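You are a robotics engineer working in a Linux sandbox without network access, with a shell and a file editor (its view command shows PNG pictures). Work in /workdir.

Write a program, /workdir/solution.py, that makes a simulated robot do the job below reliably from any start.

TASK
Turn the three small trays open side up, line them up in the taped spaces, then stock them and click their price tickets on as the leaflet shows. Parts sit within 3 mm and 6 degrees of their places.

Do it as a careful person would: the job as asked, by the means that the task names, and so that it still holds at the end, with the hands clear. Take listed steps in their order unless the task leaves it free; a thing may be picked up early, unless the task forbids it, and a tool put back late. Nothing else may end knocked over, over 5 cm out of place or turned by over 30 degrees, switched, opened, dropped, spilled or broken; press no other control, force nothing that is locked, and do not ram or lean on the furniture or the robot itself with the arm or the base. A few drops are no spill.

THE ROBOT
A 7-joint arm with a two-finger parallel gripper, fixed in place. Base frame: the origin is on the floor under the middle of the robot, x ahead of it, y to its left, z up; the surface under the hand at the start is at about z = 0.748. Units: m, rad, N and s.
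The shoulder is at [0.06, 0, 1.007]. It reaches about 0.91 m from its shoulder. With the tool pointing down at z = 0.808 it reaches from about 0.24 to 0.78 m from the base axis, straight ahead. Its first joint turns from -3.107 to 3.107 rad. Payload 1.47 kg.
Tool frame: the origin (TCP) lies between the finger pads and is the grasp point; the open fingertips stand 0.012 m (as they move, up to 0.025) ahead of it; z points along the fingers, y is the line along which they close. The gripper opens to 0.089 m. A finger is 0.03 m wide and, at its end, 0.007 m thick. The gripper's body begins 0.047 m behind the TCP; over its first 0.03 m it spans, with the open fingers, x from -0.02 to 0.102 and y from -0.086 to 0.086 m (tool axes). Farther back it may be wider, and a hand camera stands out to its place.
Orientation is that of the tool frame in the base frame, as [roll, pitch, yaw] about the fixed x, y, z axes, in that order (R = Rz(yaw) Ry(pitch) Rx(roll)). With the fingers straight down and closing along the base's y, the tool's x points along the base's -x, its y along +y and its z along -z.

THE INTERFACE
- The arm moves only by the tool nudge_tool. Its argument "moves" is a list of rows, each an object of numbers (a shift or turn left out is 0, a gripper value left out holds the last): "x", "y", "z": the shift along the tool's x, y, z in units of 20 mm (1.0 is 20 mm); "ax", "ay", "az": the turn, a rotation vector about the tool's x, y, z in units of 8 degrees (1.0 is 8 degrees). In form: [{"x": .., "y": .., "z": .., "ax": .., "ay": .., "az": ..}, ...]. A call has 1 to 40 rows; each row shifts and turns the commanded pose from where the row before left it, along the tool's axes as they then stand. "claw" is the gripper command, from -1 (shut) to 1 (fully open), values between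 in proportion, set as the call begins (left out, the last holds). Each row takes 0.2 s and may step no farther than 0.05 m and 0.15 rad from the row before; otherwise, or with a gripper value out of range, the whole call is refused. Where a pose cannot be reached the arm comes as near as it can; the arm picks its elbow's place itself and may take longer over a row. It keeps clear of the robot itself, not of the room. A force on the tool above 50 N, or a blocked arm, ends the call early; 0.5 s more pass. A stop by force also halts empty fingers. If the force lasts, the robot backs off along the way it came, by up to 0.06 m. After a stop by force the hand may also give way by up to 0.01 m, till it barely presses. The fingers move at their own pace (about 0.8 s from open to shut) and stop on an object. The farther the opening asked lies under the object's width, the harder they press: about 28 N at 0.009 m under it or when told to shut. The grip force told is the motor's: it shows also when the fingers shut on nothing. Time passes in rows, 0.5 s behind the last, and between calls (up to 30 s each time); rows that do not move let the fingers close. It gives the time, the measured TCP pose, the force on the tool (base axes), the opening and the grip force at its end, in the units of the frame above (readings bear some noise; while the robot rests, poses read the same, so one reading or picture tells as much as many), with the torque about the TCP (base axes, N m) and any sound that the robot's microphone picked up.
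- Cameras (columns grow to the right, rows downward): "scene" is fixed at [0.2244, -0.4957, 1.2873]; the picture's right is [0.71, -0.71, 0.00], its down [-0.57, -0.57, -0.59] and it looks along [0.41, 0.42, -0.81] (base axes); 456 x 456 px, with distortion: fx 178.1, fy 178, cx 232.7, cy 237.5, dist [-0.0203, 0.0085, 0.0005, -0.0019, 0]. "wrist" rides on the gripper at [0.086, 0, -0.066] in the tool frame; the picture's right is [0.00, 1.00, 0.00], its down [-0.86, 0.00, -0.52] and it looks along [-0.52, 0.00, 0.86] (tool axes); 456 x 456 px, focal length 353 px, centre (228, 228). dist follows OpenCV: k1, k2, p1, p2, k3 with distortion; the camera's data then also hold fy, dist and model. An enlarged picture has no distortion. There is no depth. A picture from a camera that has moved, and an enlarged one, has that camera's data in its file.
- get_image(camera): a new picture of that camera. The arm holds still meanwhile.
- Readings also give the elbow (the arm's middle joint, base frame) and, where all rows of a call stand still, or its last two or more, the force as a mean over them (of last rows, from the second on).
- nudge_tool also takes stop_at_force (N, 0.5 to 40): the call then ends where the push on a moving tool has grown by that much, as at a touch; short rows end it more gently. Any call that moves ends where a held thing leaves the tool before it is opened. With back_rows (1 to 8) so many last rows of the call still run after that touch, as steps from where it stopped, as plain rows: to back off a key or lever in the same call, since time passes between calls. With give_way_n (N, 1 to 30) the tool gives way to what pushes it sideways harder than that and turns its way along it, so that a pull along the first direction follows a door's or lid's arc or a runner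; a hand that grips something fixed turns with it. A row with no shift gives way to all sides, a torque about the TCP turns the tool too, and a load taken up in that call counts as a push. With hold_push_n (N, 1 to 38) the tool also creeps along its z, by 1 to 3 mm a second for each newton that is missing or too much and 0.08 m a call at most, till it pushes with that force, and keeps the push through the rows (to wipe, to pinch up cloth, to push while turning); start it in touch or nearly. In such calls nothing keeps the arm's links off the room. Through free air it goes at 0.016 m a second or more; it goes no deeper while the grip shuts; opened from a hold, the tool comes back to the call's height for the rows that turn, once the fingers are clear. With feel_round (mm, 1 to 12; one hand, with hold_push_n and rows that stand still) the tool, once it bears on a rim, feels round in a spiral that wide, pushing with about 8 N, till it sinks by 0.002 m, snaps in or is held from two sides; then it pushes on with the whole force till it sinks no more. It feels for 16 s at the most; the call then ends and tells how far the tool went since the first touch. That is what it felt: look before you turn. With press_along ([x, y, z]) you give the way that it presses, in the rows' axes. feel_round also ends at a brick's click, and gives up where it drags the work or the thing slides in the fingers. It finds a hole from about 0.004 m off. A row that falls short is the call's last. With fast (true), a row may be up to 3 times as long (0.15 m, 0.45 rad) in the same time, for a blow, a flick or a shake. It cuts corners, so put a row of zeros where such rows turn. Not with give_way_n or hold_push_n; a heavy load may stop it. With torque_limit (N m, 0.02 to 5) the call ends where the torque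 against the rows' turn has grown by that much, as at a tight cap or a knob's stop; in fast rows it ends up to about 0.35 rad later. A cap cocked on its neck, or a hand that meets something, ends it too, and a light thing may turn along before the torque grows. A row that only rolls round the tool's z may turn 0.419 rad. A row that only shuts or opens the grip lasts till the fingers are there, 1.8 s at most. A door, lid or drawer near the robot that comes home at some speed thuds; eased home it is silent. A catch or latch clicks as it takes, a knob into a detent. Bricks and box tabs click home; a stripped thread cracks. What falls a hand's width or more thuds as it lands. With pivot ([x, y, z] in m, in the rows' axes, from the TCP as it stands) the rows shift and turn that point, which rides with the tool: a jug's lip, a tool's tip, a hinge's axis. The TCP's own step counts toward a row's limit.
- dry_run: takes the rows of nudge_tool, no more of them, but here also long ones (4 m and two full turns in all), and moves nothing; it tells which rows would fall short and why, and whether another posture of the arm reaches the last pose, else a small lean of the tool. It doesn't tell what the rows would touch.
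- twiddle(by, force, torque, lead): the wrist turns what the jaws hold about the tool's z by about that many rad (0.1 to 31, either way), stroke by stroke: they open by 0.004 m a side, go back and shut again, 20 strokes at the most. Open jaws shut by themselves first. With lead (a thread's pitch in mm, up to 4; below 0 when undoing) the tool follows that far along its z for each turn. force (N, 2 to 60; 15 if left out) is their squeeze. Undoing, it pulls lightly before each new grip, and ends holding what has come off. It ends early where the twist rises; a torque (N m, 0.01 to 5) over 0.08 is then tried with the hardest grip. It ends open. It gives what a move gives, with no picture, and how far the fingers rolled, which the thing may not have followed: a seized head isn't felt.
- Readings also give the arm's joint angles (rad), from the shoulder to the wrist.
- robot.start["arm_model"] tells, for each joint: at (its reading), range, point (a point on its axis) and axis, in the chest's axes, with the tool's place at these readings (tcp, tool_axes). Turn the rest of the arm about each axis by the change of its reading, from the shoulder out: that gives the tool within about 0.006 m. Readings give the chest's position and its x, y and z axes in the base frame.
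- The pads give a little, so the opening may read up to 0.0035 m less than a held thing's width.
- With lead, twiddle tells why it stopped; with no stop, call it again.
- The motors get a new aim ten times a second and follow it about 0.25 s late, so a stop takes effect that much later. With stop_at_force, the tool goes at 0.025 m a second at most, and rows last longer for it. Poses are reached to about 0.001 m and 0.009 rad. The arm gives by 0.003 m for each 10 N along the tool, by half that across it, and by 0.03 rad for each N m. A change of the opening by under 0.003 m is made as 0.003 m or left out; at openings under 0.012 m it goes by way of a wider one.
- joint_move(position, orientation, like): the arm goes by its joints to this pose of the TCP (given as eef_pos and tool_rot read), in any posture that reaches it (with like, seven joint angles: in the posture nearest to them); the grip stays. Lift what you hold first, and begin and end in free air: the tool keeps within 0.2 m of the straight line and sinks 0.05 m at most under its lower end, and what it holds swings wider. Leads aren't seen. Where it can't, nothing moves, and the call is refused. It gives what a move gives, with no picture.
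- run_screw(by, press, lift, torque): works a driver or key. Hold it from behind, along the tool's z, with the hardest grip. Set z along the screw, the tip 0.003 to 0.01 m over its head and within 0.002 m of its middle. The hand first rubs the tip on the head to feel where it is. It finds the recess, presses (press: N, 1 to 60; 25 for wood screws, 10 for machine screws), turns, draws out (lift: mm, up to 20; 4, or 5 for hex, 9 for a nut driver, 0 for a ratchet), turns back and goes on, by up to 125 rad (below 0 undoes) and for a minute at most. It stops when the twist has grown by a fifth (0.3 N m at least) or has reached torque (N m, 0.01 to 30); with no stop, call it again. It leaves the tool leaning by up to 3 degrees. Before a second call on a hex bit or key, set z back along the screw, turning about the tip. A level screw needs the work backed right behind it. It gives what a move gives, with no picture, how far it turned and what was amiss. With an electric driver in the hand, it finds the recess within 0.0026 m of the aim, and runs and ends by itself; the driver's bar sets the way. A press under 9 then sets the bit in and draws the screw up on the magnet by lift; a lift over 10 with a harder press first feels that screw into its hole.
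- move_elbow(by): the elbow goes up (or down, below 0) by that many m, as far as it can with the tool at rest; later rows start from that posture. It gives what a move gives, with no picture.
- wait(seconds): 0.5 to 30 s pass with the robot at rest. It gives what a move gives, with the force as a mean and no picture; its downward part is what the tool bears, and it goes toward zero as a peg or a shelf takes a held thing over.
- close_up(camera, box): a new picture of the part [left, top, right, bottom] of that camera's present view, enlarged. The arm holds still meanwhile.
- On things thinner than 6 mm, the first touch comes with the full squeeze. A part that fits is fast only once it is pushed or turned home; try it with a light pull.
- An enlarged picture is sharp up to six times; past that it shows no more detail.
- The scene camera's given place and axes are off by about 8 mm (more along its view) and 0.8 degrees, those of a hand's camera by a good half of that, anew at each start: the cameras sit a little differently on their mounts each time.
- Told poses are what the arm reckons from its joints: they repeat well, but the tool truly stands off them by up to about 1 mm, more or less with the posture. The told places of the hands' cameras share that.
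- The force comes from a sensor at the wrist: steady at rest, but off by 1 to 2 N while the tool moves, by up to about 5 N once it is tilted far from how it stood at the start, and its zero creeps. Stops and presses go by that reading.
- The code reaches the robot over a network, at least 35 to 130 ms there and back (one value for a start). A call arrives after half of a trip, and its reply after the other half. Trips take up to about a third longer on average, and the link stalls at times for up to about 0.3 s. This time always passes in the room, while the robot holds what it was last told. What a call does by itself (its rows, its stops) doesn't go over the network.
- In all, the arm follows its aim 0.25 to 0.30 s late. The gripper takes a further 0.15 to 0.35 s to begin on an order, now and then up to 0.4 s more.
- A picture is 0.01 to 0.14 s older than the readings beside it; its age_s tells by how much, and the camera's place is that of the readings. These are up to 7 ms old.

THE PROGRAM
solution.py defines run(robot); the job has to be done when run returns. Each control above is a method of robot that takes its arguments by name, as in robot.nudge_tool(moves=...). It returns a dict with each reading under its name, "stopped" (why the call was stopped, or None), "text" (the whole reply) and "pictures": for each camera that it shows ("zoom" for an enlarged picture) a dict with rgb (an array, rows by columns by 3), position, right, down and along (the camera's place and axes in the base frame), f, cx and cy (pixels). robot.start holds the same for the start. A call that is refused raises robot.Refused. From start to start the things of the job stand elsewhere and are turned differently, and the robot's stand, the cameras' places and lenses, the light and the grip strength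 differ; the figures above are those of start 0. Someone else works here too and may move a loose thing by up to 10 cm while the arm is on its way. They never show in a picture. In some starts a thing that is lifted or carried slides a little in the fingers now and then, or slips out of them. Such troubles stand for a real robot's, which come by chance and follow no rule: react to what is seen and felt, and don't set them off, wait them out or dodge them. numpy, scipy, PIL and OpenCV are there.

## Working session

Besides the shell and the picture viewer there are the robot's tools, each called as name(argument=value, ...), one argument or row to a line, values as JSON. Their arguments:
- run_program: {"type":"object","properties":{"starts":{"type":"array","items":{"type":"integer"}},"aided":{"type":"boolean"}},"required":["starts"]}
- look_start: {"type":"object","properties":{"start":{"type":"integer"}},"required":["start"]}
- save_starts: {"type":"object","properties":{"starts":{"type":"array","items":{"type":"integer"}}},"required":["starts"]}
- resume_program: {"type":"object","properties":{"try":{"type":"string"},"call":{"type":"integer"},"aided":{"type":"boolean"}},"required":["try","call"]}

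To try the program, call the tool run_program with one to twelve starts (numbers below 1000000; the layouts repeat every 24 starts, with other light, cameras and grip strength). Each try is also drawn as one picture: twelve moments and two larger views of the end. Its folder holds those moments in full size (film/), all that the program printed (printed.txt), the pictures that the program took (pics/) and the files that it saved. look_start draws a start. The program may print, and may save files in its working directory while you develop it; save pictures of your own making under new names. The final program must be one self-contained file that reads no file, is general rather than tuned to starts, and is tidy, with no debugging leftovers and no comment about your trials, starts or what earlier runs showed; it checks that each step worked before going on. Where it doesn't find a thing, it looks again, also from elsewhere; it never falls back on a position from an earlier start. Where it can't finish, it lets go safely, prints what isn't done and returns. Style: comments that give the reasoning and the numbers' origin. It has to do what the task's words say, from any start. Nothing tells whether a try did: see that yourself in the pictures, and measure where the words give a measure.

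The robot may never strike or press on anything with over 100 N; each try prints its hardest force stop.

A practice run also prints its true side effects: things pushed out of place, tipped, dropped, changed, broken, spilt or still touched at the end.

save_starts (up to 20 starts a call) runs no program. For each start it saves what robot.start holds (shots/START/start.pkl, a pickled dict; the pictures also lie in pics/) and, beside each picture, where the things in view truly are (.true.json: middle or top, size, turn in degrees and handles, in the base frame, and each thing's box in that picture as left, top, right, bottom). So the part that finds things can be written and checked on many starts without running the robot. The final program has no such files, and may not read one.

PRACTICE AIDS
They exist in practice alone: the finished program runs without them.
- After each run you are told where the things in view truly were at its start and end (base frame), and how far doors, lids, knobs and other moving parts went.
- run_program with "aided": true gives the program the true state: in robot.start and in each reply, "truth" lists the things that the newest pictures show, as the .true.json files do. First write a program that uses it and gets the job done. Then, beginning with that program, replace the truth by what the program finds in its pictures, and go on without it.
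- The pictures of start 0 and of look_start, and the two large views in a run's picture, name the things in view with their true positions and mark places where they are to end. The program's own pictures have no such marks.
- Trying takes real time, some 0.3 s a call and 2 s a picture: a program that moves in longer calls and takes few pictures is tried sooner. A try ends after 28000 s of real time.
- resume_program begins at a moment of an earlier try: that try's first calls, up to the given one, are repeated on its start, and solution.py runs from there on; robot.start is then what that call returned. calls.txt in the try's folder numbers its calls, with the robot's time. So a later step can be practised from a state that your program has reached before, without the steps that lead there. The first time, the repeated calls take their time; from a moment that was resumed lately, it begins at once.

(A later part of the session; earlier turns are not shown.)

```bash
cd /workdir; cat src/b_vision.py
```

```text
# ------------------------------------------------------------------------------------ seeing

def sample(image, uv):
    """The image's values at pixel places (a pixel's middle is at +0.5); NaN outside."""
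    uv = (uv - 0.5).astype(np.float32)
    return cv2.remap(image, uv[..., 0], uv[..., 1], cv2.INTER_LINEAR, borderValue=(np.nan,) * 3)


def ramp(value, low, high):
    return np.clip((value - low) / (high - low), 0, 1)


def mean_of(values, axis=0):
    """The mean of the values that aren't NaN; 0 where there are none."""
    return np.nansum(values, axis) / np.maximum(np.isfinite(values).sum(axis), 1)


def slope(values, blur=4):
    """The change for each pixel along profiles that are sampled every quarter pixel."""
    return 4 * gaussian_filter1d(values, blur, axis=1, order=1, mode="nearest", truncate=2.5)


def disc(radius):
    return cv2.getStructuringElement(cv2.MORPH_ELLIPSE, (2 * max(round(radius), 1) + 1,) * 2)


class View:
    """A picture of the hand camera. `mount` (shift and turn in the camera's axes) corrects the
    camera's told place, `gain` its colour cast; `screen` is a solid that hides what is behind."""

    def __init__(self, picture, screen, gain, mount):
        self.rgb = (picture["rgb"] * gain).astype(np.float32)
        axes = np.column_stack([picture[k] for k in ("right", "down", "along")])
        self.told = pose(picture["position"], Rotation.from_matrix(axes).as_matrix())
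        self.focal, self.centre = picture["f"], np.array([picture["cx"], picture["cy"]])
        self.screen = screen
        self.remount(mount)

    def remount(self, mount):
        self.frame = self.told @ pose(mount[:3], turn(mount[3:]))
        self.eye = self.frame[:3, 3]

    def project(self, points):
        d = (points - self.eye) @ self.frame[:3, :3]
        return self.centre + self.focal * d[..., :2] / np.maximum(d[..., 2:], 0.005)

    def on_level(self, uv, z):
        way = self.frame[:3, :3] @ np.r_[(uv - self.centre) / self.focal, 1]
        return self.eye + way * (z - self.eye[2]) / min(way[2], -0.01)

    def pixel(self, point):
        """A pixel's size at that point."""
        return max((point - self.eye) @ self.frame[:3, 2], 0.05) / self.focal

    def draw(self, parts, size=None, origin=0, shrink=1):
        """The outline of convex parts (each an array of points), filled."""
        mask = np.zeros(size or self.rgb.shape[:2], np.uint8)
        for points in parts:
            uv = np.clip((self.project(points) - origin) / shrink - 0.5, -2000, 2000)
            cv2.fillConvexPoly(mask, cv2.convexHull(np.int32(np.round(uv * 8))), 1, shift=3)
        return mask

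    @cached_property
    def clear(self):
        """1 where the screen doesn't hide the view; 4 px are added for the blur."""
        return 1 - cv2.dilate(self.draw(self.screen.corners()), disc(4)).astype(np.float32)

    def at(self, image, points):
        """An image's values at a 2D array of points; NaN where they can't be seen."""
        uv = self.project(points)
        return np.where(sample(self.clear, uv) > 0.5, sample(image, uv), np.nan)

    @cached_property
    def masks(self):
        """How surely each pixel belongs to a kind of surface, from 0 to 1. The measures are
        ratios, so shade doesn't matter. The bench reads up to 0.14 as yellow and the plate up
        to 0.17 as blue; the parts read 0.5 or more, and about 0.3 under a lamp's sheen."""
        soft = cv2.GaussianBlur(self.rgb, (0, 0), 0.8)
        (r, g, b), bright = soft.transpose(2, 0, 1), soft.max(2) + 15
        green = ramp((g - np.maximum(r, b)) / bright, 0.06, 0.22)
        yellow = ramp((g - b - np.abs(r - 1.08 * g)) / bright, 0.18, 0.34) * (1 - green)
        blue = ramp((b - g) / bright, 0.19, 0.31) * (b > r)
        pale = ramp(soft.min(2) / bright, 0.72, 0.82)
        return {"green": green, "yellow": yellow, "blue": blue, "pale": pale,
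                "bench": ramp((r - b) / bright, 0.04, 0.20)}

    @cached_property
    def patches(self):
        """The masks of the parts' colours with the print filled in: holes of up to 25 cm2,
        unless the bench shows through them."""
        area = self.pixel(self.on_level(self.centre, PLATE_TOP)) ** 2
        patches = {}
        for colour in SPACES:
            mask = np.uint8(self.masks[colour] > 0.5)
            rings, tree = cv2.findContours(mask, cv2.RETR_CCOMP, cv2.CHAIN_APPROX_SIMPLE)
            holes = [ring for i, ring in enumerate(rings)
                     if tree[0, i, 3] >= 0 and cv2.contourArea(ring) * area < 0.0025]
            filled = cv2.drawContours(np.zeros_like(mask), holes, -1, 1, -1)
            patches[colour] = np.maximum(self.masks[colour], filled * (self.masks["bench"] < 0.9))
        return patches

    def across(self, image, points, along, outward, reach):
        """Profiles of an image across edges, in steps of a quarter pixel, `reach` pixels to both
        sides. Gives the profiles, their pixel places and the edges' normals in the picture."""
        uv = self.project(points)
        normal = unit(self.project(points + 1e-3 * along) - uv)[:, ::-1] * (1, -1)
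        side = ((self.project(points + 1e-3 * outward) - uv) * normal).sum(1)
        normal *= np.where(side < 0, -1, 1)[:, None]
        steps = np.arange(-round(4 * reach), round(4 * reach) + 1) / 4
        places = uv[:, None] + steps[:, None] * normal[:, None]
        values = sample(image, places)
        values[~(sample(self.clear, places) > 0.5)] = np.nan
        return values, places, normal


# A ticket in its body's frame: on the underside of its foot, with z up the card.
TICKET = Solid.of(((-FOOT_WIDTH / 2, -TICKET_LENGTH / 2, 0),
                   (FOOT_WIDTH / 2, TICKET_LENGTH / 2, FOOT_HEIGHT)),
                  ((-CARD / 2, -TICKET_LENGTH / 2, FOOT_HEIGHT),
                   (CARD / 2, TICKET_LENGTH / 2, TICKET_HEIGHT)))
LAID = pose((-TICKET_HEIGHT / 2, 0, FOOT_WIDTH / 2 * np.cos(LYING) + FOOT_HEIGHT * np.sin(LYING)),
            turn(Y * (np.pi / 2 + LYING)))


def tray_hull():
    """Points on an upright tray's outside: rounded rectangles at the rim and round the fillet."""
    rings = [(*TRAY_RIM, TRAY_HEIGHT - HANDLE - down) for down in (0.001, 0.003)]
    for angle in np.linspace(0, np.pi / 2, 4):
        rings.append((*(np.array(TRAY_BASE) - TRAY_FILLET * (1 - np.cos(angle))),
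                      TRAY_FILLET * (1 - np.sin(angle))))
    angles = np.repeat(np.arange(4), 8) * np.pi / 2 + np.tile(np.linspace(0, np.pi / 2, 8), 4)
    arc = np.c_[np.cos(angles), np.sin(angles)]
    corner = np.repeat([(1, 1), (-1, 1), (-1, -1), (1, -1)], 8, axis=0)
    return np.vstack([np.c_[corner * (a - r, b - r) + r * arc, np.full(32, z)]
                      for a, b, r, z in rings])


def tray_walls():
    """An upright tray as boxes: floor, long walls, and short walls with their handles."""
    (a, b, _), rim = TRAY_RIM, TRAY_HEIGHT - HANDLE
    spans = [((-a, -b, 0), (a, b, TRAY_FLOOR))]
    for side in (-1, 1):
        spans += [((side * (a - 0.010), -b, 0), (side * a, b, rim)),
                  ((-a, side * (b - 0.010), 0), (a, side * b, rim)),
                  ((-0.045, side * (b - 0.005), rim), (0.045, side * b, TRAY_HEIGHT))]
    return Solid.of(*spans)


TRAY_HULL, TRAY_WALLS = tray_hull(), tray_walls()


@dataclass(eq=False)
class Thing:
    """A carton, ticket or tray. Its frame lies on the surface that it rests on. x is the long
    way of a carton; a standing ticket's faces look along x, a lying one's card points along x."""
    kind: str
    colour: str
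    state: str          # "up" as it is to end; else "lying" (a ticket) or "down" (a tray)
    frame: np.ndarray
    quality: float = 0.0

    def __str__(self):
        return f"{self.colour} {self.kind}"

    @property
    def place(self):
        return self.frame[:3, 3]

    @property
    def body(self):
        """The frame that is fixed in the thing: the same as `frame` while it stands up."""
        if self.state == "down":
            return self.frame @ pose(Z * TRAY_HEIGHT, turn(Y * np.pi))
        return self.frame @ LAID if self.state == "lying" else self.frame

    @cached_property
    def shape(self):
        """In the body's frame."""
        if self.kind != "carton":
            return TICKET if self.kind == "ticket" else TRAY_WALLS
        length, width, height = CARTON[self.colour]
        return Solid.of(((-length / 2, -width / 2, 0), (length / 2, width / 2, height)))

    @cached_property
    def solid(self):
        return self.shape.moved(self.body)

    def parts(self):
        """Convex parts, each as points."""
        return [apply(self.body, TRAY_HULL)] if self.kind == "tray" else self.solid.corners()

    def outline(self, view):
        """Points on the outline as that view sees it, 3 px apart, with their edges' directions
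        and outward directions."""
        found = []
        for points in self.parts():
            uv = np.clip(view.project(points), -2000, 2000)
            ring = cv2.convexHull(uv.astype(np.float32), returnPoints=False).ravel()
            ends = np.roll(ring, -1)
            marks = np.r_[0, np.cumsum(np.linalg.norm(uv[ends] - uv[ring], axis=1))]
            edge, part = np.divmod(np.interp(np.arange(1.5, marks[-1], 3), marks,
                                             np.arange(len(marks))), 1)
            start, way = points[ring][np.int32(edge)], (points[ends] - points[ring])[np.int32(edge)]
            at = start + part[:, None] * way
            found.append(np.stack([at, unit(way), unit(at - points.mean(0))], 1))
        at, along, outward = np.vstack(found).transpose(1, 0, 2)
        keep = np.ones(len(at), bool)
        if self.kind == "ticket":       # drop what lies against the ticket's other part
            normal = unit(np.cross(at - view.eye, along))
            beside = at + 0.0003 * normal * np.sign((normal * outward).sum(1))[:, None]
            keep = ~self.solid.hides(view.eye, beside + 0.5 * (beside - view.eye))
        elif self.kind == "tray":       # the hull leaves the handles out
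            x, y, z = np.abs(apply(inverse(self.body), at)).T
            keep = (x > 0.048) | (y < 0.08) | (z < 0.03)
        return at[keep], along[keep], outward[keep]


def edges_of(thing, view, reach, others):
    """Looks for the thing's outline within `reach` of where it is expected. From afar the edge of
    its colour counts; from near, the steepest step in the picture, which blur doesn't shift.
    Gives the points found, their pixel places and normals, and how many were visible, of all."""
    at, along, outward = thing.outline(view)
    if not len(at):
        return at, np.zeros((0, 2)), np.zeros((0, 2)), 0, 0
    span = max(reach / view.pixel(thing.place), 1.5) + 3
    if thing.kind == "tray":
        values, places, normal = view.across(view.rgb.min(2), at, along, outward, span)
        strength = -slope(values) / 6
    elif reach > 0.002:
        values, places, normal = view.across(view.masks[thing.colour], at, along, outward, span)
        strength = -slope(values) / 0.07
        strength[:, :-8] *= 1 - values[:, 8:]
    else:
        values, places, normal = view.across(view.rgb, at, along, outward, span)
        strength = np.linalg.norm(slope(values), axis=2) / 5
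    strength, places = strength[:, 12:-12], places[:, 12:-12]
    visible = np.isfinite(strength).all(1) & ~others.hides(view.eye, at + 0.002 * Z)
    strength = np.nan_to_num(strength)
    best = (strength * (1 - 0.3 * np.linspace(-1, 1, strength.shape[1]) ** 2)).argmax(1)
    rows = np.arange(len(at))
    found = visible & (strength[rows, best] > 1) & (best > 0) & (best < strength.shape[1] - 1)
    return at[found], places[rows, best][found], normal[found], visible.sum(), len(at)


def refine(thing, views, others=Solid(), reaches=(0.008, 0.005, 0.003, 0.0015, 0.001),
           free=(0, 1, 5)):
    """Fits a thing's frame to its outline. `free` picks from shifts (0-2) and turns (3-5) in its
    own axes. Its quality becomes the share of the visible outline that lies on an edge."""
    for reach in reaches:
        seen = [(view, *edges_of(thing, view, reach, others)) for view in views]
        if sum(len(s[1]) for s in seen) < 12:
            return replace(thing, quality=0.0)
        back = inverse(thing.frame)

        def moved(x):
            step = np.zeros(6)
            step[list(free)] = x
            return thing.frame @ pose(step[:3], turn(step[3:] / 0.04))

        def misses(x):      # in pixels; a weak pull holds what the edges leave free
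            T = moved(x) @ back
            return np.concatenate([((view.project(apply(T, at)) - uv) * normal).sum(1)
                                   for view, at, uv, normal, _, _ in seen] + [x / 0.01])

        scale = max(0.4, reach / views[0].pixel(thing.place) / 4)
        fit = least_squares(misses, np.zeros(len(free)), loss="cauchy", f_scale=scale,
                            x_scale=1e-3, ftol=1e-4)
        thing = replace(thing, frame=moved(fit.x))
    close = max(1.0, 0.0007 / views[0].pixel(thing.place))
    visible = max(sum(s[4] for s in seen), 0.5 * max(s[5] for s in seen))
    return replace(thing, quality=float((np.abs(fit.fun[:-len(free)]) < close).sum() / visible))


def match(thing, view, evidence, reach, hollow=False):
    """Tries the thing at every yaw, within `reach` of its place. The score is the evidence inside
    its outline (if hollow, just inside) less that in a 5 mm band around it. Gives the best
    (score, thing) of each half turn."""
    radius, step = (0.16, 3) if thing.kind == "tray" else (0.075, 10)
    rise = {"tray": 0.045, "carton": 0.03, "ticket": 0.01}[thing.kind] * Z     # of its outline
    pixel, middle = view.pixel(thing.place + rise), view.project(thing.place + rise)
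    shrink = max(1, round(0.002 / pixel))
    band = disc(max(2, 0.005 / pixel / shrink))
    half, slack = (int(length / pixel / shrink) + 2 for length in (radius, reach))
    origin, size = np.round(middle - (half + slack) * shrink), 2 * (half + slack)
    # What is out of sight counts as 0.4: a little against the thing, inside and in the band.
    known = np.float32((evidence - 0.4) * view.clear)
    window = cv2.resize(cv2.warpAffine(known, np.c_[np.eye(2), -origin], (size * shrink,) * 2),
                        (size, size), interpolation=cv2.INTER_AREA)
    best = {}
    for degrees in range(0, 360 if thing.state == "lying" else 180, step):
        parts = replace(thing, frame=flat(*thing.place, degrees * DEG)).parts()
        inside = view.draw(parts, (2 * half,) * 2, origin + slack * shrink, shrink)
        around = cv2.dilate(inside, band) - inside
        if hollow:
            inside -= cv2.erode(inside, band)
        kernel = np.float32(inside / max(inside.sum(), 1) - around / max(around.sum(), 1))
        _, top, _, at = cv2.minMaxLoc(cv2.matchTemplate(window, kernel, cv2.TM_CCORR))
        place = view.on_level(middle + (np.array(at) - slack) * shrink, (thing.place + rise)[2])
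        best[degrees] = (top, replace(thing, frame=flat(*(place - rise), degrees * DEG)))
    first = max(best, key=lambda d: best[d][0])
    return [best[d] for d in (first, (first + 180) % 360) if d in best]


def cover(thing, view, others):
    """Of the thing's outline, filled: the share that the picture can show, and the share of that
    which has the thing's colour."""
    inside = view.draw(thing.parts())
    whole = sum(cv2.contourArea(cv2.convexHull(np.float32(view.project(part))))
                for part in [np.vstack(thing.parts())])
    at = thing.outline(view)[0]
    visible = inside * view.clear
    if not len(at) or visible.sum() < 20:
        return 0.0, 0.0
    share = min(1, visible.sum() / (0.9 * whole)) - others.hides(view.eye, at + 0.002 * Z).mean()
    return share, (view.patches[thing.colour] * visible).sum() / visible.sum()


def identify(colour, place, reach, views, evidence, others):
    """The carton or ticket that best explains a patch of colour in the first view, or None."""
    trials = [trial for kind, state in (("carton", "up"), ("ticket", "lying"), ("ticket", "up"))
              for trial in match(Thing(kind, colour, state, pose(place)), views[0], evidence, reach)]
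    top = max(score for score, _ in trials)
    if top < 0.4:
        return None
    fits = [(score, refine(thing, views, others)) for score, thing in trials
            if score > top - 0.2 or thing.kind == "carton"]
    thing = max(fits, key=lambda fit: fit[0] + 2 * fit[1].quality)[1]
    return thing if thing.quality > 0.55 else None


def find_tray(views, place, reach):
    """The tray within `reach` of a place on the plate, either way up, or None. An upturned one
    shows as a pale patch. An upright one is shaded and may be stocked, but its outline is still
    lighter inside than outside. A right fit has a quality of 0.8 to 1, a wrong one under 0.7."""
    def fitted(tray):
        return refine(tray, views, reaches=(0.008, 0.005, 0.003, 0.0015, 0.001))

    fits = []
    for view in views:
        light = view.rgb.min(2)
        contrast = 0.4 + 0.5 * np.tanh((light - cv2.blur(light, (15, 15))) / 10)
        for state, evidence in (("down", view.masks["pale"]), ("down", contrast), ("up", contrast)):
            tray = Thing("tray", "", state, pose(place))
            for within in (reach, 0.015):       # the second time with the right perspective
                tray = match(tray, view, evidence, within, hollow=evidence is contrast)[0][1]
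            fits.append(fitted(tray))
    best = max(fits, key=lambda tray: tray.quality)
    other = fitted(replace(best, state="up" if best.state == "down" else "down"))
    best = max(best, other, key=lambda tray: tray.quality)
    return best if best.quality > 0.72 else None


# ------------------------------------------------------------ the plate and the camera's mount

# Edges of an open finger that the hand camera sees, in the tool frame, as measured with it:
# the pad's end, the finger's end and its back. Each has a start, an end and an outward direction.
FINGER_EDGES = (((0.011, 0.0446, 0.0113), (-0.011, 0.0446, 0.0113), -Y),
                ((0.0142, 0.0475, 0.0117), (0.0142, 0.0510, 0.0117), Z),
                ((0.0142, 0.0526, 0.009), (0.0142, 0.0526, 0.002), Y))


def white_balance(pictures):
    """The gains that make the bright, nearly grey pixels (trays and leaflet) grey."""
    pixels = np.vstack([picture["rgb"].reshape(-1, 3) for picture in pictures]).astype(float)
    white = (pixels.min(1) > 140) & (pixels.max(1) < 240) & (np.ptp(pixels, axis=1) < 45)
    cast = np.median(pixels[white], axis=0) if white.sum() > 500 else np.ones(3)
    return cast[1] / cast


def find_plate(views):
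    """The plate's frame to within a centimetre, and a score. The pictures are laid on a 4 mm grid
    and searched for the plate's outline (not brown inside, brown outside) and the tape's lines."""
    cell = 0.004
    x, y = np.meshgrid(np.arange(0.1, 0.8, cell), np.arange(-0.9, 0.9, cell), indexing="ij")
    grid = np.stack([x, y, np.full_like(x, PLATE_TOP)], -1)
    brown, yellow = (np.float32(mean_of([view.at(view.masks[name] - 0.5, grid) for view in views]))
                     for name in ("bench", "yellow"))
    yellow -= cv2.blur(yellow, (7, 7))
    dx, dy = np.meshgrid(np.arange(-60, 61) * cell, np.arange(-130, 131) * cell, indexing="ij")
    best = (-np.inf, None)
    for yaw in np.arange(-15, 16) * DEG:
        u, v = np.cos(yaw) * dx + np.sin(yaw) * dy, np.cos(yaw) * dy - np.sin(yaw) * dx
        out = np.maximum(np.abs(u - PLATE_MIDDLE) - PLATE_HALF[0], np.abs(v) - PLATE_HALF[1])
        border = np.sign(out) * (np.abs(out) < 0.02)
        v = v - np.clip(np.round(v / SPACE_PITCH), -1, 1) * SPACE_PITCH
        lines = np.abs(np.maximum(np.abs(u) - TAPE_HALF[0], np.abs(v) - TAPE_HALF[1])) < 0.003
        score = 2 * sum(cv2.filter2D(image, -1, np.float32(kernel / np.abs(kernel).sum()),
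                                     borderType=cv2.BORDER_CONSTANT)
                        for image, kernel in ((brown, border), (yellow, 1.0 * lines)))
        at = np.unravel_index(score.argmax(), score.shape)
        if score[at] > best[0]:
            best = (score[at], flat(*grid[at], yaw))
    return best


def tape_points():
    """Points on the tape's middle lines, the lines' directions, and whether two lines run there,
    10 mm apart, between two spaces."""
    points = [((side * TAPE_HALF[0], k * SPACE_PITCH + y, 0.0), Y, False)
              for k in SPACES.values() for side in (-1, 1) for y in np.arange(-0.104, 0.105, 0.008)]
    points += [((x, side * y, 0.0), X, double) for side in (-1, 1)
               for y, double in ((SPACE_PITCH + TAPE_HALF[1], False), (SPACE_PITCH / 2, True))
               for x in np.arange(-0.076, 0.077, 0.004)]
    return [np.array(column) for column in zip(*points)]


def finger_edges(views, tool):
    """The open fingertips' edges in the first view, taken at that tool pose: points, their pixel
    places and normals. In the mean of all views the fingers are sharp and all else is grey."""
    mean, found = np.mean([view.rgb for view in views], axis=(0, 3)), []
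    for (start, end, outward), side in product(FINGER_EDGES, ((1, 1, 1), (1, -1, 1))):
        at = apply(tool, np.linspace(start, end, 5) * side)
        uv = views[0].project(at)
        normal = unit(uv[-1] - uv[0])[::-1] * (1, -1)
        normal *= np.sign((views[0].project(at[0] + 1e-3 * tool[:3, :3] @ (outward * np.array(side))) - uv[0]) @ normal)
        places = uv[:, None] + np.arange(-60, 61)[:, None] / 4 * normal
        best = np.nan_to_num(slope(sample(mean, places)))[:, 12:-12].argmax(1) + 12
        found.append((at, places[np.arange(5), best], np.tile(normal, (5, 1))))
    return [np.vstack(column) for column in zip(*found)]


def calibrate(views, plate, tool):
    """Fits the plate's frame and the camera's mount, which is off by up to 10 mm and a degree, to
    the tape as seen from all sides and, once that is close, to the fingertips as well (`tool` is
    the first view's). Gives both and the median miss in pixels."""
    points, along, double = tape_points()
    tints = [view.rgb[..., :2].min(2) - view.rgb[..., 2] for view in views]
    x = np.r_[np.zeros(6), plate[:3, 3], yaw_of(plate)]

    def placed(x):
        for view in views:
            view.remount(x[:6])
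        return flat(*x[6:])

    for reach in (0.015, 0.008, 0.004, 0.003, 0.003):
        plate, seen = placed(x), []
        steps = np.arange(-reach - 0.010, reach + 0.010, 0.00025)
        strips = apply(plate, points[:, None] + steps[:, None] * np.cross(along, Z)[:, None])
        for view, tint in zip(views, tints):
            # A line shows as a rise 2.5 mm (10 steps) before its middle and a fall as far behind.
            uv = view.project(strips)
            profile = sample(tint, uv)
            change = gaussian_filter1d(np.nan_to_num(profile), 3, axis=1, order=1)
            flanks = np.array([np.roll(change, 10, 1), -np.roll(change, -10, 1)])
            flanks = np.vstack([np.where(double[:, None], np.roll(flanks, k, 2), flanks)
                                for k in (-20, 20)])[..., 40:-40]
            best, rows = flanks.sum(0).argmax(1), np.arange(len(points))
            good = (np.isfinite(profile).all(1) & (flanks[:, rows, best].min(0) > 1.2)
                    & (best > 0) & (best < flanks.shape[2] - 1))
            way = view.project(apply(plate, points + 1e-3 * along)) - view.project(apply(plate, points))
            seen.append((view, points[good], uv[rows, best + 40][good],
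                         (unit(way)[:, ::-1] * (1, -1))[good]))
        if sum(len(s[1]) for s in seen) < 150:
            return plate, x[:6], np.inf
        rough = reach > 0.005
        if not rough:       # thirty points against thousands: they count twenty times
            at, uv, normal = (np.tile(column, (20, 1)) for column in finger_edges(views, tool))

        def misses(x):      # the mount is held lightly to its told accuracy
            plate = placed(x)
            tape = [((view.project(apply(plate, at)) - uv) * normal).sum(1) for view, at, uv, normal in seen]
            tips = [] if rough else ((views[0].project(at) - uv) * normal).sum(1)
            return np.concatenate([*tape, tips, x[:3] / 0.013, x[3:6] / 0.03])

        fit = least_squares(misses, x, loss="soft_l1" if rough else "cauchy",
                            f_scale=1.0 if rough else 0.4, x_scale=0.01)
        x = fit.x
    return placed(x), x[:6], np.median(np.abs(fit.fun[:-len(at) - 6]))


def find_leaflet(views, plate):
    """The leaflet's frame (the middle of its lower edge, on the bench), or None. It is where
    pale meets brown along the lower edge and up the first 5 cm of both sides."""
    up = np.array([np.sin(LEAFLET_LEAN), 0, np.cos(LEAFLET_LEAN)])
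    lower = np.linspace(-1, 1, 21)[:, None] * (LEAFLET_HALF - 0.01) * Y
    sides = [np.linspace(0.01, 0.05, 5)[:, None] * up + side * LEAFLET_HALF * Y for side in (-1, 1)]
    inside = np.vstack([lower + 0.006 * up, sides[0] + 0.005 * Y, sides[1] - 0.005 * Y])
    outside = np.vstack([lower - 0.005 * X, sides[0] - 0.005 * Y, sides[1] + 0.005 * Y])
    best = np.array([0.30, 0.0, 0.0])
    for steps, counts in (((0.008, 0.010, 3 * DEG), (14, 22, 5)), ((0.002, 0.002, DEG), (4, 10, 3))):
        trials = best + np.array(list(product(*[np.arange(-n, n + 1) for n in counts]))) * steps
        frames = plate @ np.array([flat(x, y, -PLATE_THICK, yaw) for x, y, yaw in trials])
        scores = 0
        for points, name in ((inside, "pale"), (outside, "bench")):
            places = points @ frames[:, :3, :3].transpose(0, 2, 1) + frames[:, None, :3, 3]
            values = mean_of([view.at(view.masks[name], places) for view in views])
            scores = scores + values.mean(1) / 2
        best = trials[scores.argmax()]
    return frames[scores.argmax()] if scores.max() > 0.6 else None
```

```bash
cd /workdir; cat src/c_arm.py src/d_scene.py
```

```text
# ----------------------------------------------------------------------------------- the arm

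class Kinematics:
    """The arm's joints, from the model that the robot tells. A posture is seven joint angles."""
    # Elbow up and wrist unrolled, as the arm stands over the bench; the others vary the wrist.
    SEEDS = np.array([(0, 0.1, 0, 1.6, q5, q6, q7) for q7 in (-2.4, -0.8, 0.8, 2.4)
                      for q5, q6 in ((0, 1.4), (-1.1, 1.0), (1.1, 1.0), (0, -0.4))])

    def __init__(self, start):
        model, self.shoulder = start["arm_model"], np.array(start["chest position"])
        self.zero = np.array(model["at"])
        self.low, self.high = np.array(model["range"], float).T
        self.low[4], self.high[4] = -2.0, 2.0       # to and from a flipped wrist the hand swings wide
        self.points, self.axes = model["point"] + self.shoulder, unit(np.array(model["axis"]))
        self.tool = pose(model["tcp"] + self.shoulder, np.array(model["tool_axes"]).T)
        self.shoulder = self.points[0]
        self.cross = np.cross(np.eye(3), self.axes[:, None])

    def forward(self, postures):
        """For each posture: the tool's pose, and a point on each joint's axis and its direction."""
        angles = (np.atleast_2d(postures) - self.zero).T[..., None, None]
        steps = np.tile(np.eye(4), angles.shape[:2] + (1, 1))
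        steps[..., :3, :3] += (np.sin(angles) * self.cross[:, None]
                               + (1 - np.cos(angles)) * (self.cross @ self.cross)[:, None])
        pivots = self.points[:, None, :, None]
        steps[..., :3, 3:] = pivots - steps[..., :3, :3] @ pivots
        for i in range(1, 7):
            steps[i] = steps[i - 1] @ steps[i]
        points = steps[..., :3, :3] @ pivots + steps[..., :3, 3:]
        axes = steps[..., :3, :3] @ self.axes[:, None, :, None]
        return steps[6] @ self.tool, points[..., 0].swapaxes(0, 1), axes[..., 0].swapaxes(0, 1)

    def in_reach(self, T):
        """The wrist lies 0.247 behind the TCP and 0.076 to any side. Upper arm and forearm add up
        to 0.649, of which 12 mm are kept back: near full stretch the arm moves badly."""
        x, y, z = apply(inverse(T), self.shoulder)
        return np.hypot(np.hypot(x, y) - 0.076, z + 0.247) < 0.637

    def solve(self, poses, postures):
        """Damped Newton steps from the given postures. Gives postures and which of them arrived."""
        q = np.array(np.atleast_2d(postures), float)
        for _ in range(30):
            tool, points, axes = self.forward(q)
            spin = np.cross(tool[:, :3, :3], poses[..., :3, :3], axis=-2).sum(-1) / 2
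            miss = np.c_[poses[..., :3, 3] - tool[:, :3, 3], 0.3 * spin]
            arrived = (np.linalg.norm(miss, axis=1) < 3e-4) & (np.abs(tool - poses).max((1, 2)) < 0.01)
            if arrived.all():
                break
            J = np.concatenate([np.cross(axes, tool[:, None, :3, 3] - points), 0.3 * axes], 2)
            step = (J @ np.linalg.solve(J.swapaxes(1, 2) @ J + 3e-4 * np.eye(6), miss[..., None]))[..., 0]
            step /= np.maximum(1, 2 * np.abs(step).max(1, keepdims=True))
            q = np.clip(q + step, self.low + 0.04, self.high - 0.04)
        return q, arrived

    def strain(self, q, near):
        """Low for a posture far from the limits, with the elbow up, the wrist little rolled, and
        not far from `near`."""
        room = np.minimum(q - self.low, self.high - q)
        return (4 * (np.maximum(0, 0.5 - room) ** 2).sum() + 0.3 * q[2] ** 2 + 0.1 * q[4] ** 2
                + 0.04 * np.abs(q - near).sum())

    def postures(self, T, near):
        """The postures that reach a pose, best first."""
        if not self.in_reach(T):
            return []
        seeds = self.SEEDS.copy()
        wrist = apply(T, (0, 0, -0.247)) - self.shoulder
        seeds[:, 0] = np.arctan2(wrist[1], wrist[0])
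        q, arrived = self.solve(T, seeds)
        kept = []
        for posture in sorted(q[arrived], key=lambda posture: self.strain(posture, near)):
            if all(np.abs(posture - other).max() > 1.0 for other in kept):
                kept.append(posture)
        return kept

    def follow(self, posture, poses):
        """The postures along a path that starts near `posture`; None where it can't be followed."""
        path = [posture]
        for T in poses:
            q, arrived = self.solve(T, path[-1])
            if not (self.in_reach(T) and arrived[0]) or np.abs(q[0] - path[-1]).max() > 0.6:
                return None
            path.append(q[0])
        return np.array(path[1:])

    def links(self, postures):
        """Cubes along the arm from the elbow to the last joint; its links are under 0.1 thick."""
        points = self.forward(postures)[1]
        parts = np.linspace(0, 1, 6)[:, None, None]
        places = np.vstack([points[:, 3] + parts * (points[:, 4] - points[:, 3]), points[None, :, 6]])
        frames = np.tile(np.eye(4), (places.size // 3, 1, 1))
        frames[:, :3, 3] = places.reshape(-1, 3)
        return Solid(frames, np.full((len(frames), 3), 0.05))


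class Arm:
    """The robot's controls. `aim` is the commanded pose, from which rows count; `tool` is the
    measured one."""

    def __init__(self, robot):
        self.robot, self.model = robot, Kinematics(robot.start)
        self.read(robot.start)
        self.aim, self.opening = self.tool, OPEN

    def read(self, reply):
        self.tool = pose(reply["eef_pos"], Rotation.from_euler("xyz", reply["tool_rot"]).as_matrix())
        self.posture, self.gap = np.array(reply["joint angles"]), reply["finger_gap"]
        self.force, self.heard = np.array(reply["wrist_force"]), reply.get("heard")
        return reply["stopped"]

    def call(self, control, **arguments):
        try:
            return self.read(control(**arguments))
        except self.robot.Refused as refusal:
            raise Trouble(f"the robot refused a move: {refusal}") from None

    def rows(self, stops, step):
        """Rows (in units of 20 mm and 8 degrees) along straight lines through the stops. A row
        is at most `step` long, and turns by at most 8 rad for each m of that, or 0.13 rad."""
        rows = []
        for start, stop in zip([self.aim, *stops], stops):
            spin = twist(start, stop)
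            count = 1 + int(max(apart(start, stop) / step, np.linalg.norm(spin) / min(8 * step, 0.13)))
            for T in between(start, stop, count + 1)[:-1]:
                shift = (stop - start)[:3, 3] @ T[:3, :3] / 0.02
                values = np.r_[shift, spin / (8 * DEG)] / count
                rows.append(dict(zip(("x", "y", "z", "ax", "ay", "az"), values.tolist())))
        return rows

    def slide(self, *stops, step=0.03, pressing=False, **options):
        """Moves in straight lines. Gives whether a touch that was asked for ended the move. While
        `pressing` on something, the tool is expected to stay behind its aim."""
        rows, stopped = self.rows(stops, step), None
        while rows and not stopped:
            stopped = self.call(self.robot.nudge_tool, moves=rows[:40], **options)
            rows = rows[40:]
        short = not pressing and apart(self.tool, stops[-1]) > 0.008
        self.aim = self.tool if stopped or short else stops[-1]
        if stopped and "stop_at_force" in options:
            return True
        if stopped or short:
            raise Trouble(stopped or "the arm fell short")
        return False

    def swing(self, T, posture):
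        """Moves by the joints, through free air. If the robot finds no way, the tool is led along
        the path that it would take with the joints moving evenly."""
        try:
            stopped = self.call(self.robot.joint_move, position=T[:3, 3].tolist(), like=posture.tolist(),
                                orientation=Rotation.from_matrix(T[:3, :3]).as_euler("xyz").tolist())
        except Trouble:
            LOG('REFUSED', self.posture, posture)
            self.slide(*self.model.forward(np.linspace(self.posture, posture, 9)[1:-1])[0], T)
            return
        self.aim = self.tool if stopped else T
        if stopped:
            raise Trouble(stopped)

    def claw(self, opening):
        self.opening = round(opening, 4)
        return float(np.clip(2 * opening / 0.089 - 1, -1, 1))

    def grip(self, opening):
        if round(opening, 4) != self.opening:
            self.call(self.robot.nudge_tool, moves=[{}], claw=self.claw(opening))

    def picture(self):
        return self.robot.get_image(camera="wrist")["pictures"]["wrist"]


# --------------------------------------------------------------------------------- the scene

def viewpoint(target, toward, distance, side):
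    """The tool's pose with the camera at `distance` from the target, in the direction `toward`,
    and standing out from the hand toward `side`."""
    up = unit(side - toward * (side @ toward))
    z = np.sin(CAMERA_TILT) * up - np.cos(CAMERA_TILT) * toward
    T = tool_pose(target + distance * toward, np.cross(up, toward), z)
    return T @ pose(-CAMERA)


def leaned(direction, azimuth, angle):
    return turn(np.cross(Z, heading(azimuth)) * angle) @ direction


def over(point, frame, middle, half):
    """Whether a point is over a rectangle that has its middle on the frame's x axis."""
    return (np.abs(apply(inverse(frame), point)[:2] - (middle, 0)) < half).all()


class Scene:
    """What is known of the bench, and how the hand gets about over it and looks at it."""

    def __init__(self, arm):
        self.arm, self.things = arm, []
        self.gain, self.mount = np.ones(3), np.zeros(6)
        self.plate = self.leaflet = None
        self.clicked = set()        # the colours of the tickets that have held against a pull
        # Until the plate is found, the hand keeps over everything that may stand on the bench.
        self.ground = Solid.of(((0.2, -1, 0), (1.2, 1, PLATE_TOP + 0.08)))
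        self.walls = Solid.of(((0.66, -1, 0), (1.2, 1, PLATE_TOP + 0.27)))
        self.column = Solid.of(((-0.07, -0.07, -0.4), (0.07, 0.07, 0.07))).moved(pose(arm.model.shoulder))

    # What stands where

    def solids(self, *but):
        return sum((thing.solid for thing in self.things if thing not in but), Solid())

    def obstacles(self, *but):
        return self.ground + self.walls + self.column + self.solids(*but)

    def stock(self):
        """The room that the trays' cartons take up, or will."""
        a, b, _ = TRAY_RIM
        return sum((Solid.of(((-a, -b, 0), (a, b, TRAY_FLOOR + CARTON[tray.colour][2]))).moved(tray.frame)
                    for tray in self.all("tray")), Solid())

    def all(self, kind, colour=None):
        return [thing for thing in self.things
                if thing.kind == kind and colour in (None, thing.colour)]

    def loose(self, *but):
        return [thing for thing in self.things if thing.kind != "tray" and thing not in but]

    def renew(self, old, new):
        self.things = [thing for thing in self.things + [new] if thing not in (old, None)]
        return new

    def space(self, colour):
        return self.plate @ pose(Y * SPACES[colour] * SPACE_PITCH)

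    def outward(self, point):
        """The azimuth of a point as seen from the shoulder."""
        x, y, _ = point - self.arm.model.shoulder
        return np.arctan2(y, x)

    def tray_at(self, point):
        return next((tray for tray in self.all("tray") if over(point, tray.frame, 0, TRAY_RIM[:2])), None)

    def floor(self, point):
        """The height of what a thing at this point rests on; None where nothing can rest."""
        if self.tray_at(point) and self.tray_at(point).state == "up":
            return self.plate[2, 3] + TRAY_FLOOR
        if over(point, self.plate, PLATE_MIDDLE, PLATE_HALF):
            return self.plate[2, 3]
        on_bench = over(point, self.plate, np.mean(BENCH_X), (np.ptp(BENCH_X) / 2, BENCH_Y))
        on_leaflet = self.leaflet is not None and over(point, self.leaflet, 0.2, (0.195, LEAFLET_HALF))
        return self.plate[2, 3] - PLATE_THICK if on_bench and not on_leaflet else None

    # Getting about

    def clearance(self, postures, body, obstacles):
        """The least gap to the obstacles that the arm, with `body` in its tool frame, leaves."""
        model = self.arm.model
        return min(body.moved(model.forward(postures)[0]).spacing(obstacles),
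                   model.links(postures).spacing(self.ground + self.walls))

    def routes(self, start, goal, body, *but):
        """Clear ways from one posture to another, each a list of postures with the joints moving
        evenly in between. Where the direct way isn't clear, the arm is first drawn in and up."""
        obstacles = self.obstacles(*but)
        margin = min(0.012, self.clearance([start, goal], body, obstacles) - 0.001)

        def drawn_in(q, part):
            return q + part * np.array([0, -0.55 - q[1], -q[2], 1.9 - q[3], 0, 0, 0])

        def clear(a, b):
            count = 3 + int(np.abs(b - a).max() / 0.04)
            return self.clearance(np.linspace(a, b, count), body, obstacles) > margin

        for first, last in sorted(product((0, 0.12, 0.3, 0.6, 1), repeat=2), key=sum):
            stops = [drawn_in(q, part) for q, part in ((start, first), (goal, last)) if part] + [goal]
            if all(clear(a, b) for a, b in zip([start] + stops, stops)):
                yield stops

    def travel(self, T, posture, load=Solid()):
        """Takes the tool, and a load in its frame, to a pose. No joint turns by more than 1.2 rad
        in one call, so that the robot has no reason to choose another way than the checked one."""
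        arm = self.arm
        stops = next(self.routes(arm.posture, posture, hand(max(arm.opening, round(arm.gap, 3))) + load), None)
        if stops is None:
            raise Trouble("no clear way there")
        for stop in stops:
            count = 2 + int(np.abs(stop - arm.posture).max() / 1.2)
            for q in np.linspace(arm.posture, stop, count)[1:]:
                arm.swing(T if np.allclose(q, posture) else arm.model.forward(q)[0][0], q)

    def postures_along(self, path, near=None):
        """Postures along a path of tool poses; None if the arm can't follow it. They are sought
        from either end: close to the robot, the path's end may need the elbow swung aside."""
        model = self.arm.model
        for way in (1, -1):
            for start in model.postures(path[::way][0], self.arm.posture if near is None else near):
                postures = model.follow(start, path[::way])
                if postures is not None and model.links(postures).spacing(self.ground + self.walls) > 0.005:
                    return postures[::way]
        return None

    def posture_for(self, path, body, obstacles, margin):
        """The same, if `body` (in the tool frame) also keeps a margin to the obstacles."""
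        if all(map(self.arm.model.in_reach, path)) and body.moved(path).spacing(obstacles) > margin:
            return self.postures_along(path)
        return None

    def back_off(self):
        """After trouble: sets down what the hand may hold, opens a little, and rises."""
        arm = self.arm
        try:
            if arm.opening == 0 and arm.gap > 0.001:
                drop = arm.aim[2, 3] - PLATE_TOP + PLATE_THICK
                arm.slide(shifted(arm.aim, -Z * drop), step=0.003, stop_at_force=4)
            if arm.opening == 0:
                arm.grip(min(OPEN, arm.gap + 0.008))
            arm.slide(arm.aim @ pose(-0.02 * Z), shifted(arm.aim @ pose(-0.04 * Z), 0.06 * Z), step=0.01)
        except Trouble as trouble:
            print(f"While backing off: {trouble}")

    # Looking

    def snap(self):
        """A picture from where the hand is."""
        screen = fingers(round(self.arm.gap, 3)).moved(self.arm.tool)
        return View(self.arm.picture(), screen, self.gain, self.mount)

    def go_look(self, target, distance, toward=Z, side=None):
        """Takes the camera to see the target from a direction, or as nearly so as the arm can.
        The sides lie 10 degrees off the plate's edges: pixel rows along an edge make it step."""
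        arm, outward = self.arm, self.outward(target)
        sides = np.arange(10, 360, 40) * DEG if side is None else side + np.array([0, 20, -20]) * DEG
        present = np.arctan2(arm.tool[1, 0], arm.tool[0, 0])
        trials = []
        for lean, azimuth, farther in product((0, -10, 10, -20, -30, -40), sides, (0, 0.06)):
            cost = (abs(lean) / 10 + farther * 20 + 0.15 * abs(wrap(azimuth - present))
                    + 0.3 * abs(wrap(azimuth - (outward if side is None else side))))
            trials.append((cost, viewpoint(target, leaned(toward, outward, lean * DEG),
                                           distance + farther, heading(azimuth))))
        obstacles = self.obstacles()
        for _, T in sorted(trials, key=lambda trial: trial[0]):
            postures = self.posture_for([T], hand(OPEN), obstacles, 0.02)
            if postures is not None and next(self.routes(arm.posture, postures[0], hand(OPEN)), None):
                arm.grip(OPEN)
                return self.travel(T, postures[0])
        raise Trouble("no place to look from")

    def look(self, target, distance, toward=Z, side=None):
        self.go_look(target, distance, toward, side)
        view = self.snap()
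        self.notice(view)
        return view

    def in_plain_sight(self, point, view):
        """What stands in a tray shows well only from above that tray."""
        tray = self.tray_at(point)
        return not tray or np.linalg.norm((view.eye - tray.place)[:2]) < 0.08

    def notice(self, view):
        """Brings the cartons and tickets up to date with a picture. Those that it shows well are
        fitted anew. One that no longer fits is kept only if its colour is still there and nothing
        explains that better: a lamp's sheen can hide half of a carton."""
        doubtful = []
        for thing in self.loose():
            others = self.obstacles(thing)
            if self.in_plain_sight(thing.place, view) and cover(thing, view, others)[0] > 0.75:
                fit = refine(thing, [view], others, reaches=(0.004, 0.0015, 0.001))
                coloured = cover(fit, view, others)[1]
                sure = fit.quality > 0.85 and coloured > 0.3
                self.renew(thing, fit if sure else None)
                if not sure and coloured > (0.3 if fit.quality > 0.6 else 0.7):
                    doubtful.append(fit if fit.quality > 0.6 else replace(thing, quality=0.6))
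        for colour in SPACES:
            self.discover(view, colour)
        for thing in doubtful:
            rivals = [other for other in self.loose()
                      if other.colour == thing.colour and other.solid.spacing(thing.solid) < -0.003]
            if all(other.quality < thing.quality for other in rivals):
                self.things = [other for other in self.things if other not in rivals] + [thing]

    def discover(self, view, colour):
        """Adds the things behind the patches of a colour that no known thing explains."""
        pixel = view.pixel(view.on_level(view.centre, PLATE_TOP))
        unknown = np.ones(view.clear.shape, np.uint8)
        for thing in self.all("carton", colour) + self.all("ticket", colour):
            if cover(thing, view, Solid())[1] > 0.3:
                unknown &= 1 - view.draw(thing.parts())
        for _ in range(10):
            # Opening by 12 mm drops the tape, and the fringes left round known things.
            evidence = view.patches[colour] * unknown
            left = cv2.morphologyEx(np.uint8(evidence * view.clear > 0.5), cv2.MORPH_OPEN, disc(0.006 / pixel))
            count, labels, stats, middles = cv2.connectedComponentsWithStats(left)
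            i = 1 + stats[1:, 4].argmax() if count > 1 else 0
            if not i or stats[i, 4] * pixel ** 2 < 0.0009:      # a tray's sticker is 6 cm2
                return
            patch, others, thing = np.uint8(labels == i), self.solids(), None
            middle = view.on_level(middles[i], PLATE_TOP + 0.02)
            level = self.floor(middle)
            if level is not None and self.in_plain_sight(middle, view):
                reach = max(0.025, stats[i, 2:4].max() * pixel / 2 - 0.02)
                thing = identify(colour, view.on_level(middles[i], level + 0.02) - 0.02 * Z, reach,
                                 [view], evidence * cv2.dilate(patch, disc(0.020 / pixel)), others)
            if thing and (view.draw(thing.parts()) & patch).any():
                # A carton that the picture cuts off may pass for a ticket.
                cut = (patch > cv2.erode(view.clear, disc(3), borderValue=0)).any()
                if (cover(thing, view, others)[0] > 0.7 and thing.solid.spacing(others) > -0.006
                        and not (cut and thing.kind == "ticket")):
                    self.things.append(thing)
                    patch = view.draw(thing.parts())
            unknown &= 1 - patch

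    def survey(self, toward=Z, rows=(0.20,)):
        """Looks over the strip behind the plate from end to end, or over other strips."""
        for x in rows:
            start = np.sign(apply(inverse(self.plate), self.arm.tool[:3, 3])[1]) or 1
            for y in start * np.linspace(0.5, -0.5, 6):     # things also lie beside the plate's ends
                self.look(apply(self.plate, (x - 0.06 * (abs(y) > 0.4), y, 0)), 0.42, toward)

    def search(self, found, name):
        """Looks over the whole bench, then at a slant (which moves a lamp's sheen), till `found`."""
        for toward, x in product((Z, leaned(Z, 1.0, -0.3)), (0.20, -0.02, 0.36)):
            for y in np.linspace(0.5, -0.5, 6):
                if found():
                    return
                self.look(apply(self.plate, (x, y, 0)), 0.42, toward)
        if not found():
            raise Trouble(f"{name} isn't to be found")

    def get_bearings(self):
        """Finds the plate, the camera's mount, the leaflet and the trays."""
        arm, shots = self.arm, []

        def shoot(target, distance, side, lean=0):
            self.go_look(target, distance, leaned(Z, side * DEG, lean * DEG), side * DEG)
            shots.append((arm.picture(), arm.tool))

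        def views():
            return [View(picture, fingers(OPEN).moved(tool), self.gain, self.mount) for picture, tool in shots]

        for x in (0.53, 0.42, 0.60):
            for y, side in ((0.25, 12), (0, -8), (-0.25, -12)):
                shoot(np.array([x, y, PLATE_TOP]), 0.53, side)
            self.gain = white_balance([picture for picture, _ in shots])
            score, plate = find_plate(views())
            if score > 0.6:     # a plate scores 0.9 to 1.4
                break
        else:
            raise Trouble("the plate isn't to be seen")
        overviews = len(shots)
        self.furnish(plate)
        self.walls += Solid.of(((-0.2, -0.6, 0), (0.3, 0.6, 0.08)),
                               ((0.24, -0.6, 0), (0.5, 0.6, 0.27))).moved(plate)
        # Views with the camera on all sides of the hand tell its mount from the plate's place.
        for distance in (0.30, 0.36):
            for y, side, lean in ((-0.119, -110, -10), (-0.119, -20, 31), (0, 35, 10),
                                  (0.119, 20, 31), (0.119, 110, -10)):
                shoot(apply(plate, (0.02, y, 0)), distance, side, lean)
            self.plate, self.mount, miss = calibrate(views(), plate, shots[0][1])
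            if miss < 0.4:      # a good fit misses by 0.2 px
                break
        else:
            raise Trouble("the tape can't be made out")
        for x in (0.26, 0.34):
            for y in (0.2, -0.2):
                shoot(apply(self.plate, (x, y, 0)), 0.42, 8, -8)
            self.leaflet = find_leaflet(views(), self.plate)
            if self.leaflet is not None:
                break
        self.furnish(self.plate)
        for colour in SPACES:
            middle = self.space(colour)[:3, 3]
            near = sorted(views()[:overviews], key=lambda view: np.linalg.norm(view.eye - middle))
            tray = find_tray(near[:2], middle, 0.1)
            self.things.append(replace(tray or Thing("tray", colour, "down", self.space(colour)),
                                       colour=colour))

    def furnish(self, plate):
        """Sets up the fixed obstacles: bench, plate and studs; wall and leaflet."""
        (a, b), low = PLATE_HALF, -PLATE_THICK
        spans = [((BENCH_X[0], -1, low - 0.1), (1, 1, low)),
                 ((PLATE_MIDDLE - a, -b, low), (PLATE_MIDDLE + a, b, 0))]
        spans += [((STUD_X - 0.003, k * SPACE_PITCH + y - 0.003, 0),
                   (STUD_X + 0.003, k * SPACE_PITCH + y + 0.003, STUD_HEIGHT))
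                  for k in SPACES.values() for y in (-0.025, 0.025)]
        self.ground = Solid.of(*spans).moved(plate)
        self.walls = Solid.of(((-0.4, BENCH_Y, low), (1, 1, 1))).moved(plate)
        if self.leaflet is not None:    # all that lies behind its face, with 3 mm to spare
            half = LEAFLET_HALF + 0.003
            sheet = Solid.of(((-0.003, -half, 0), (0.2, half, LEAFLET_LENGTH)))
            self.walls += sheet.moved(self.leaflet @ spun(Y * LEAFLET_LEAN))
```

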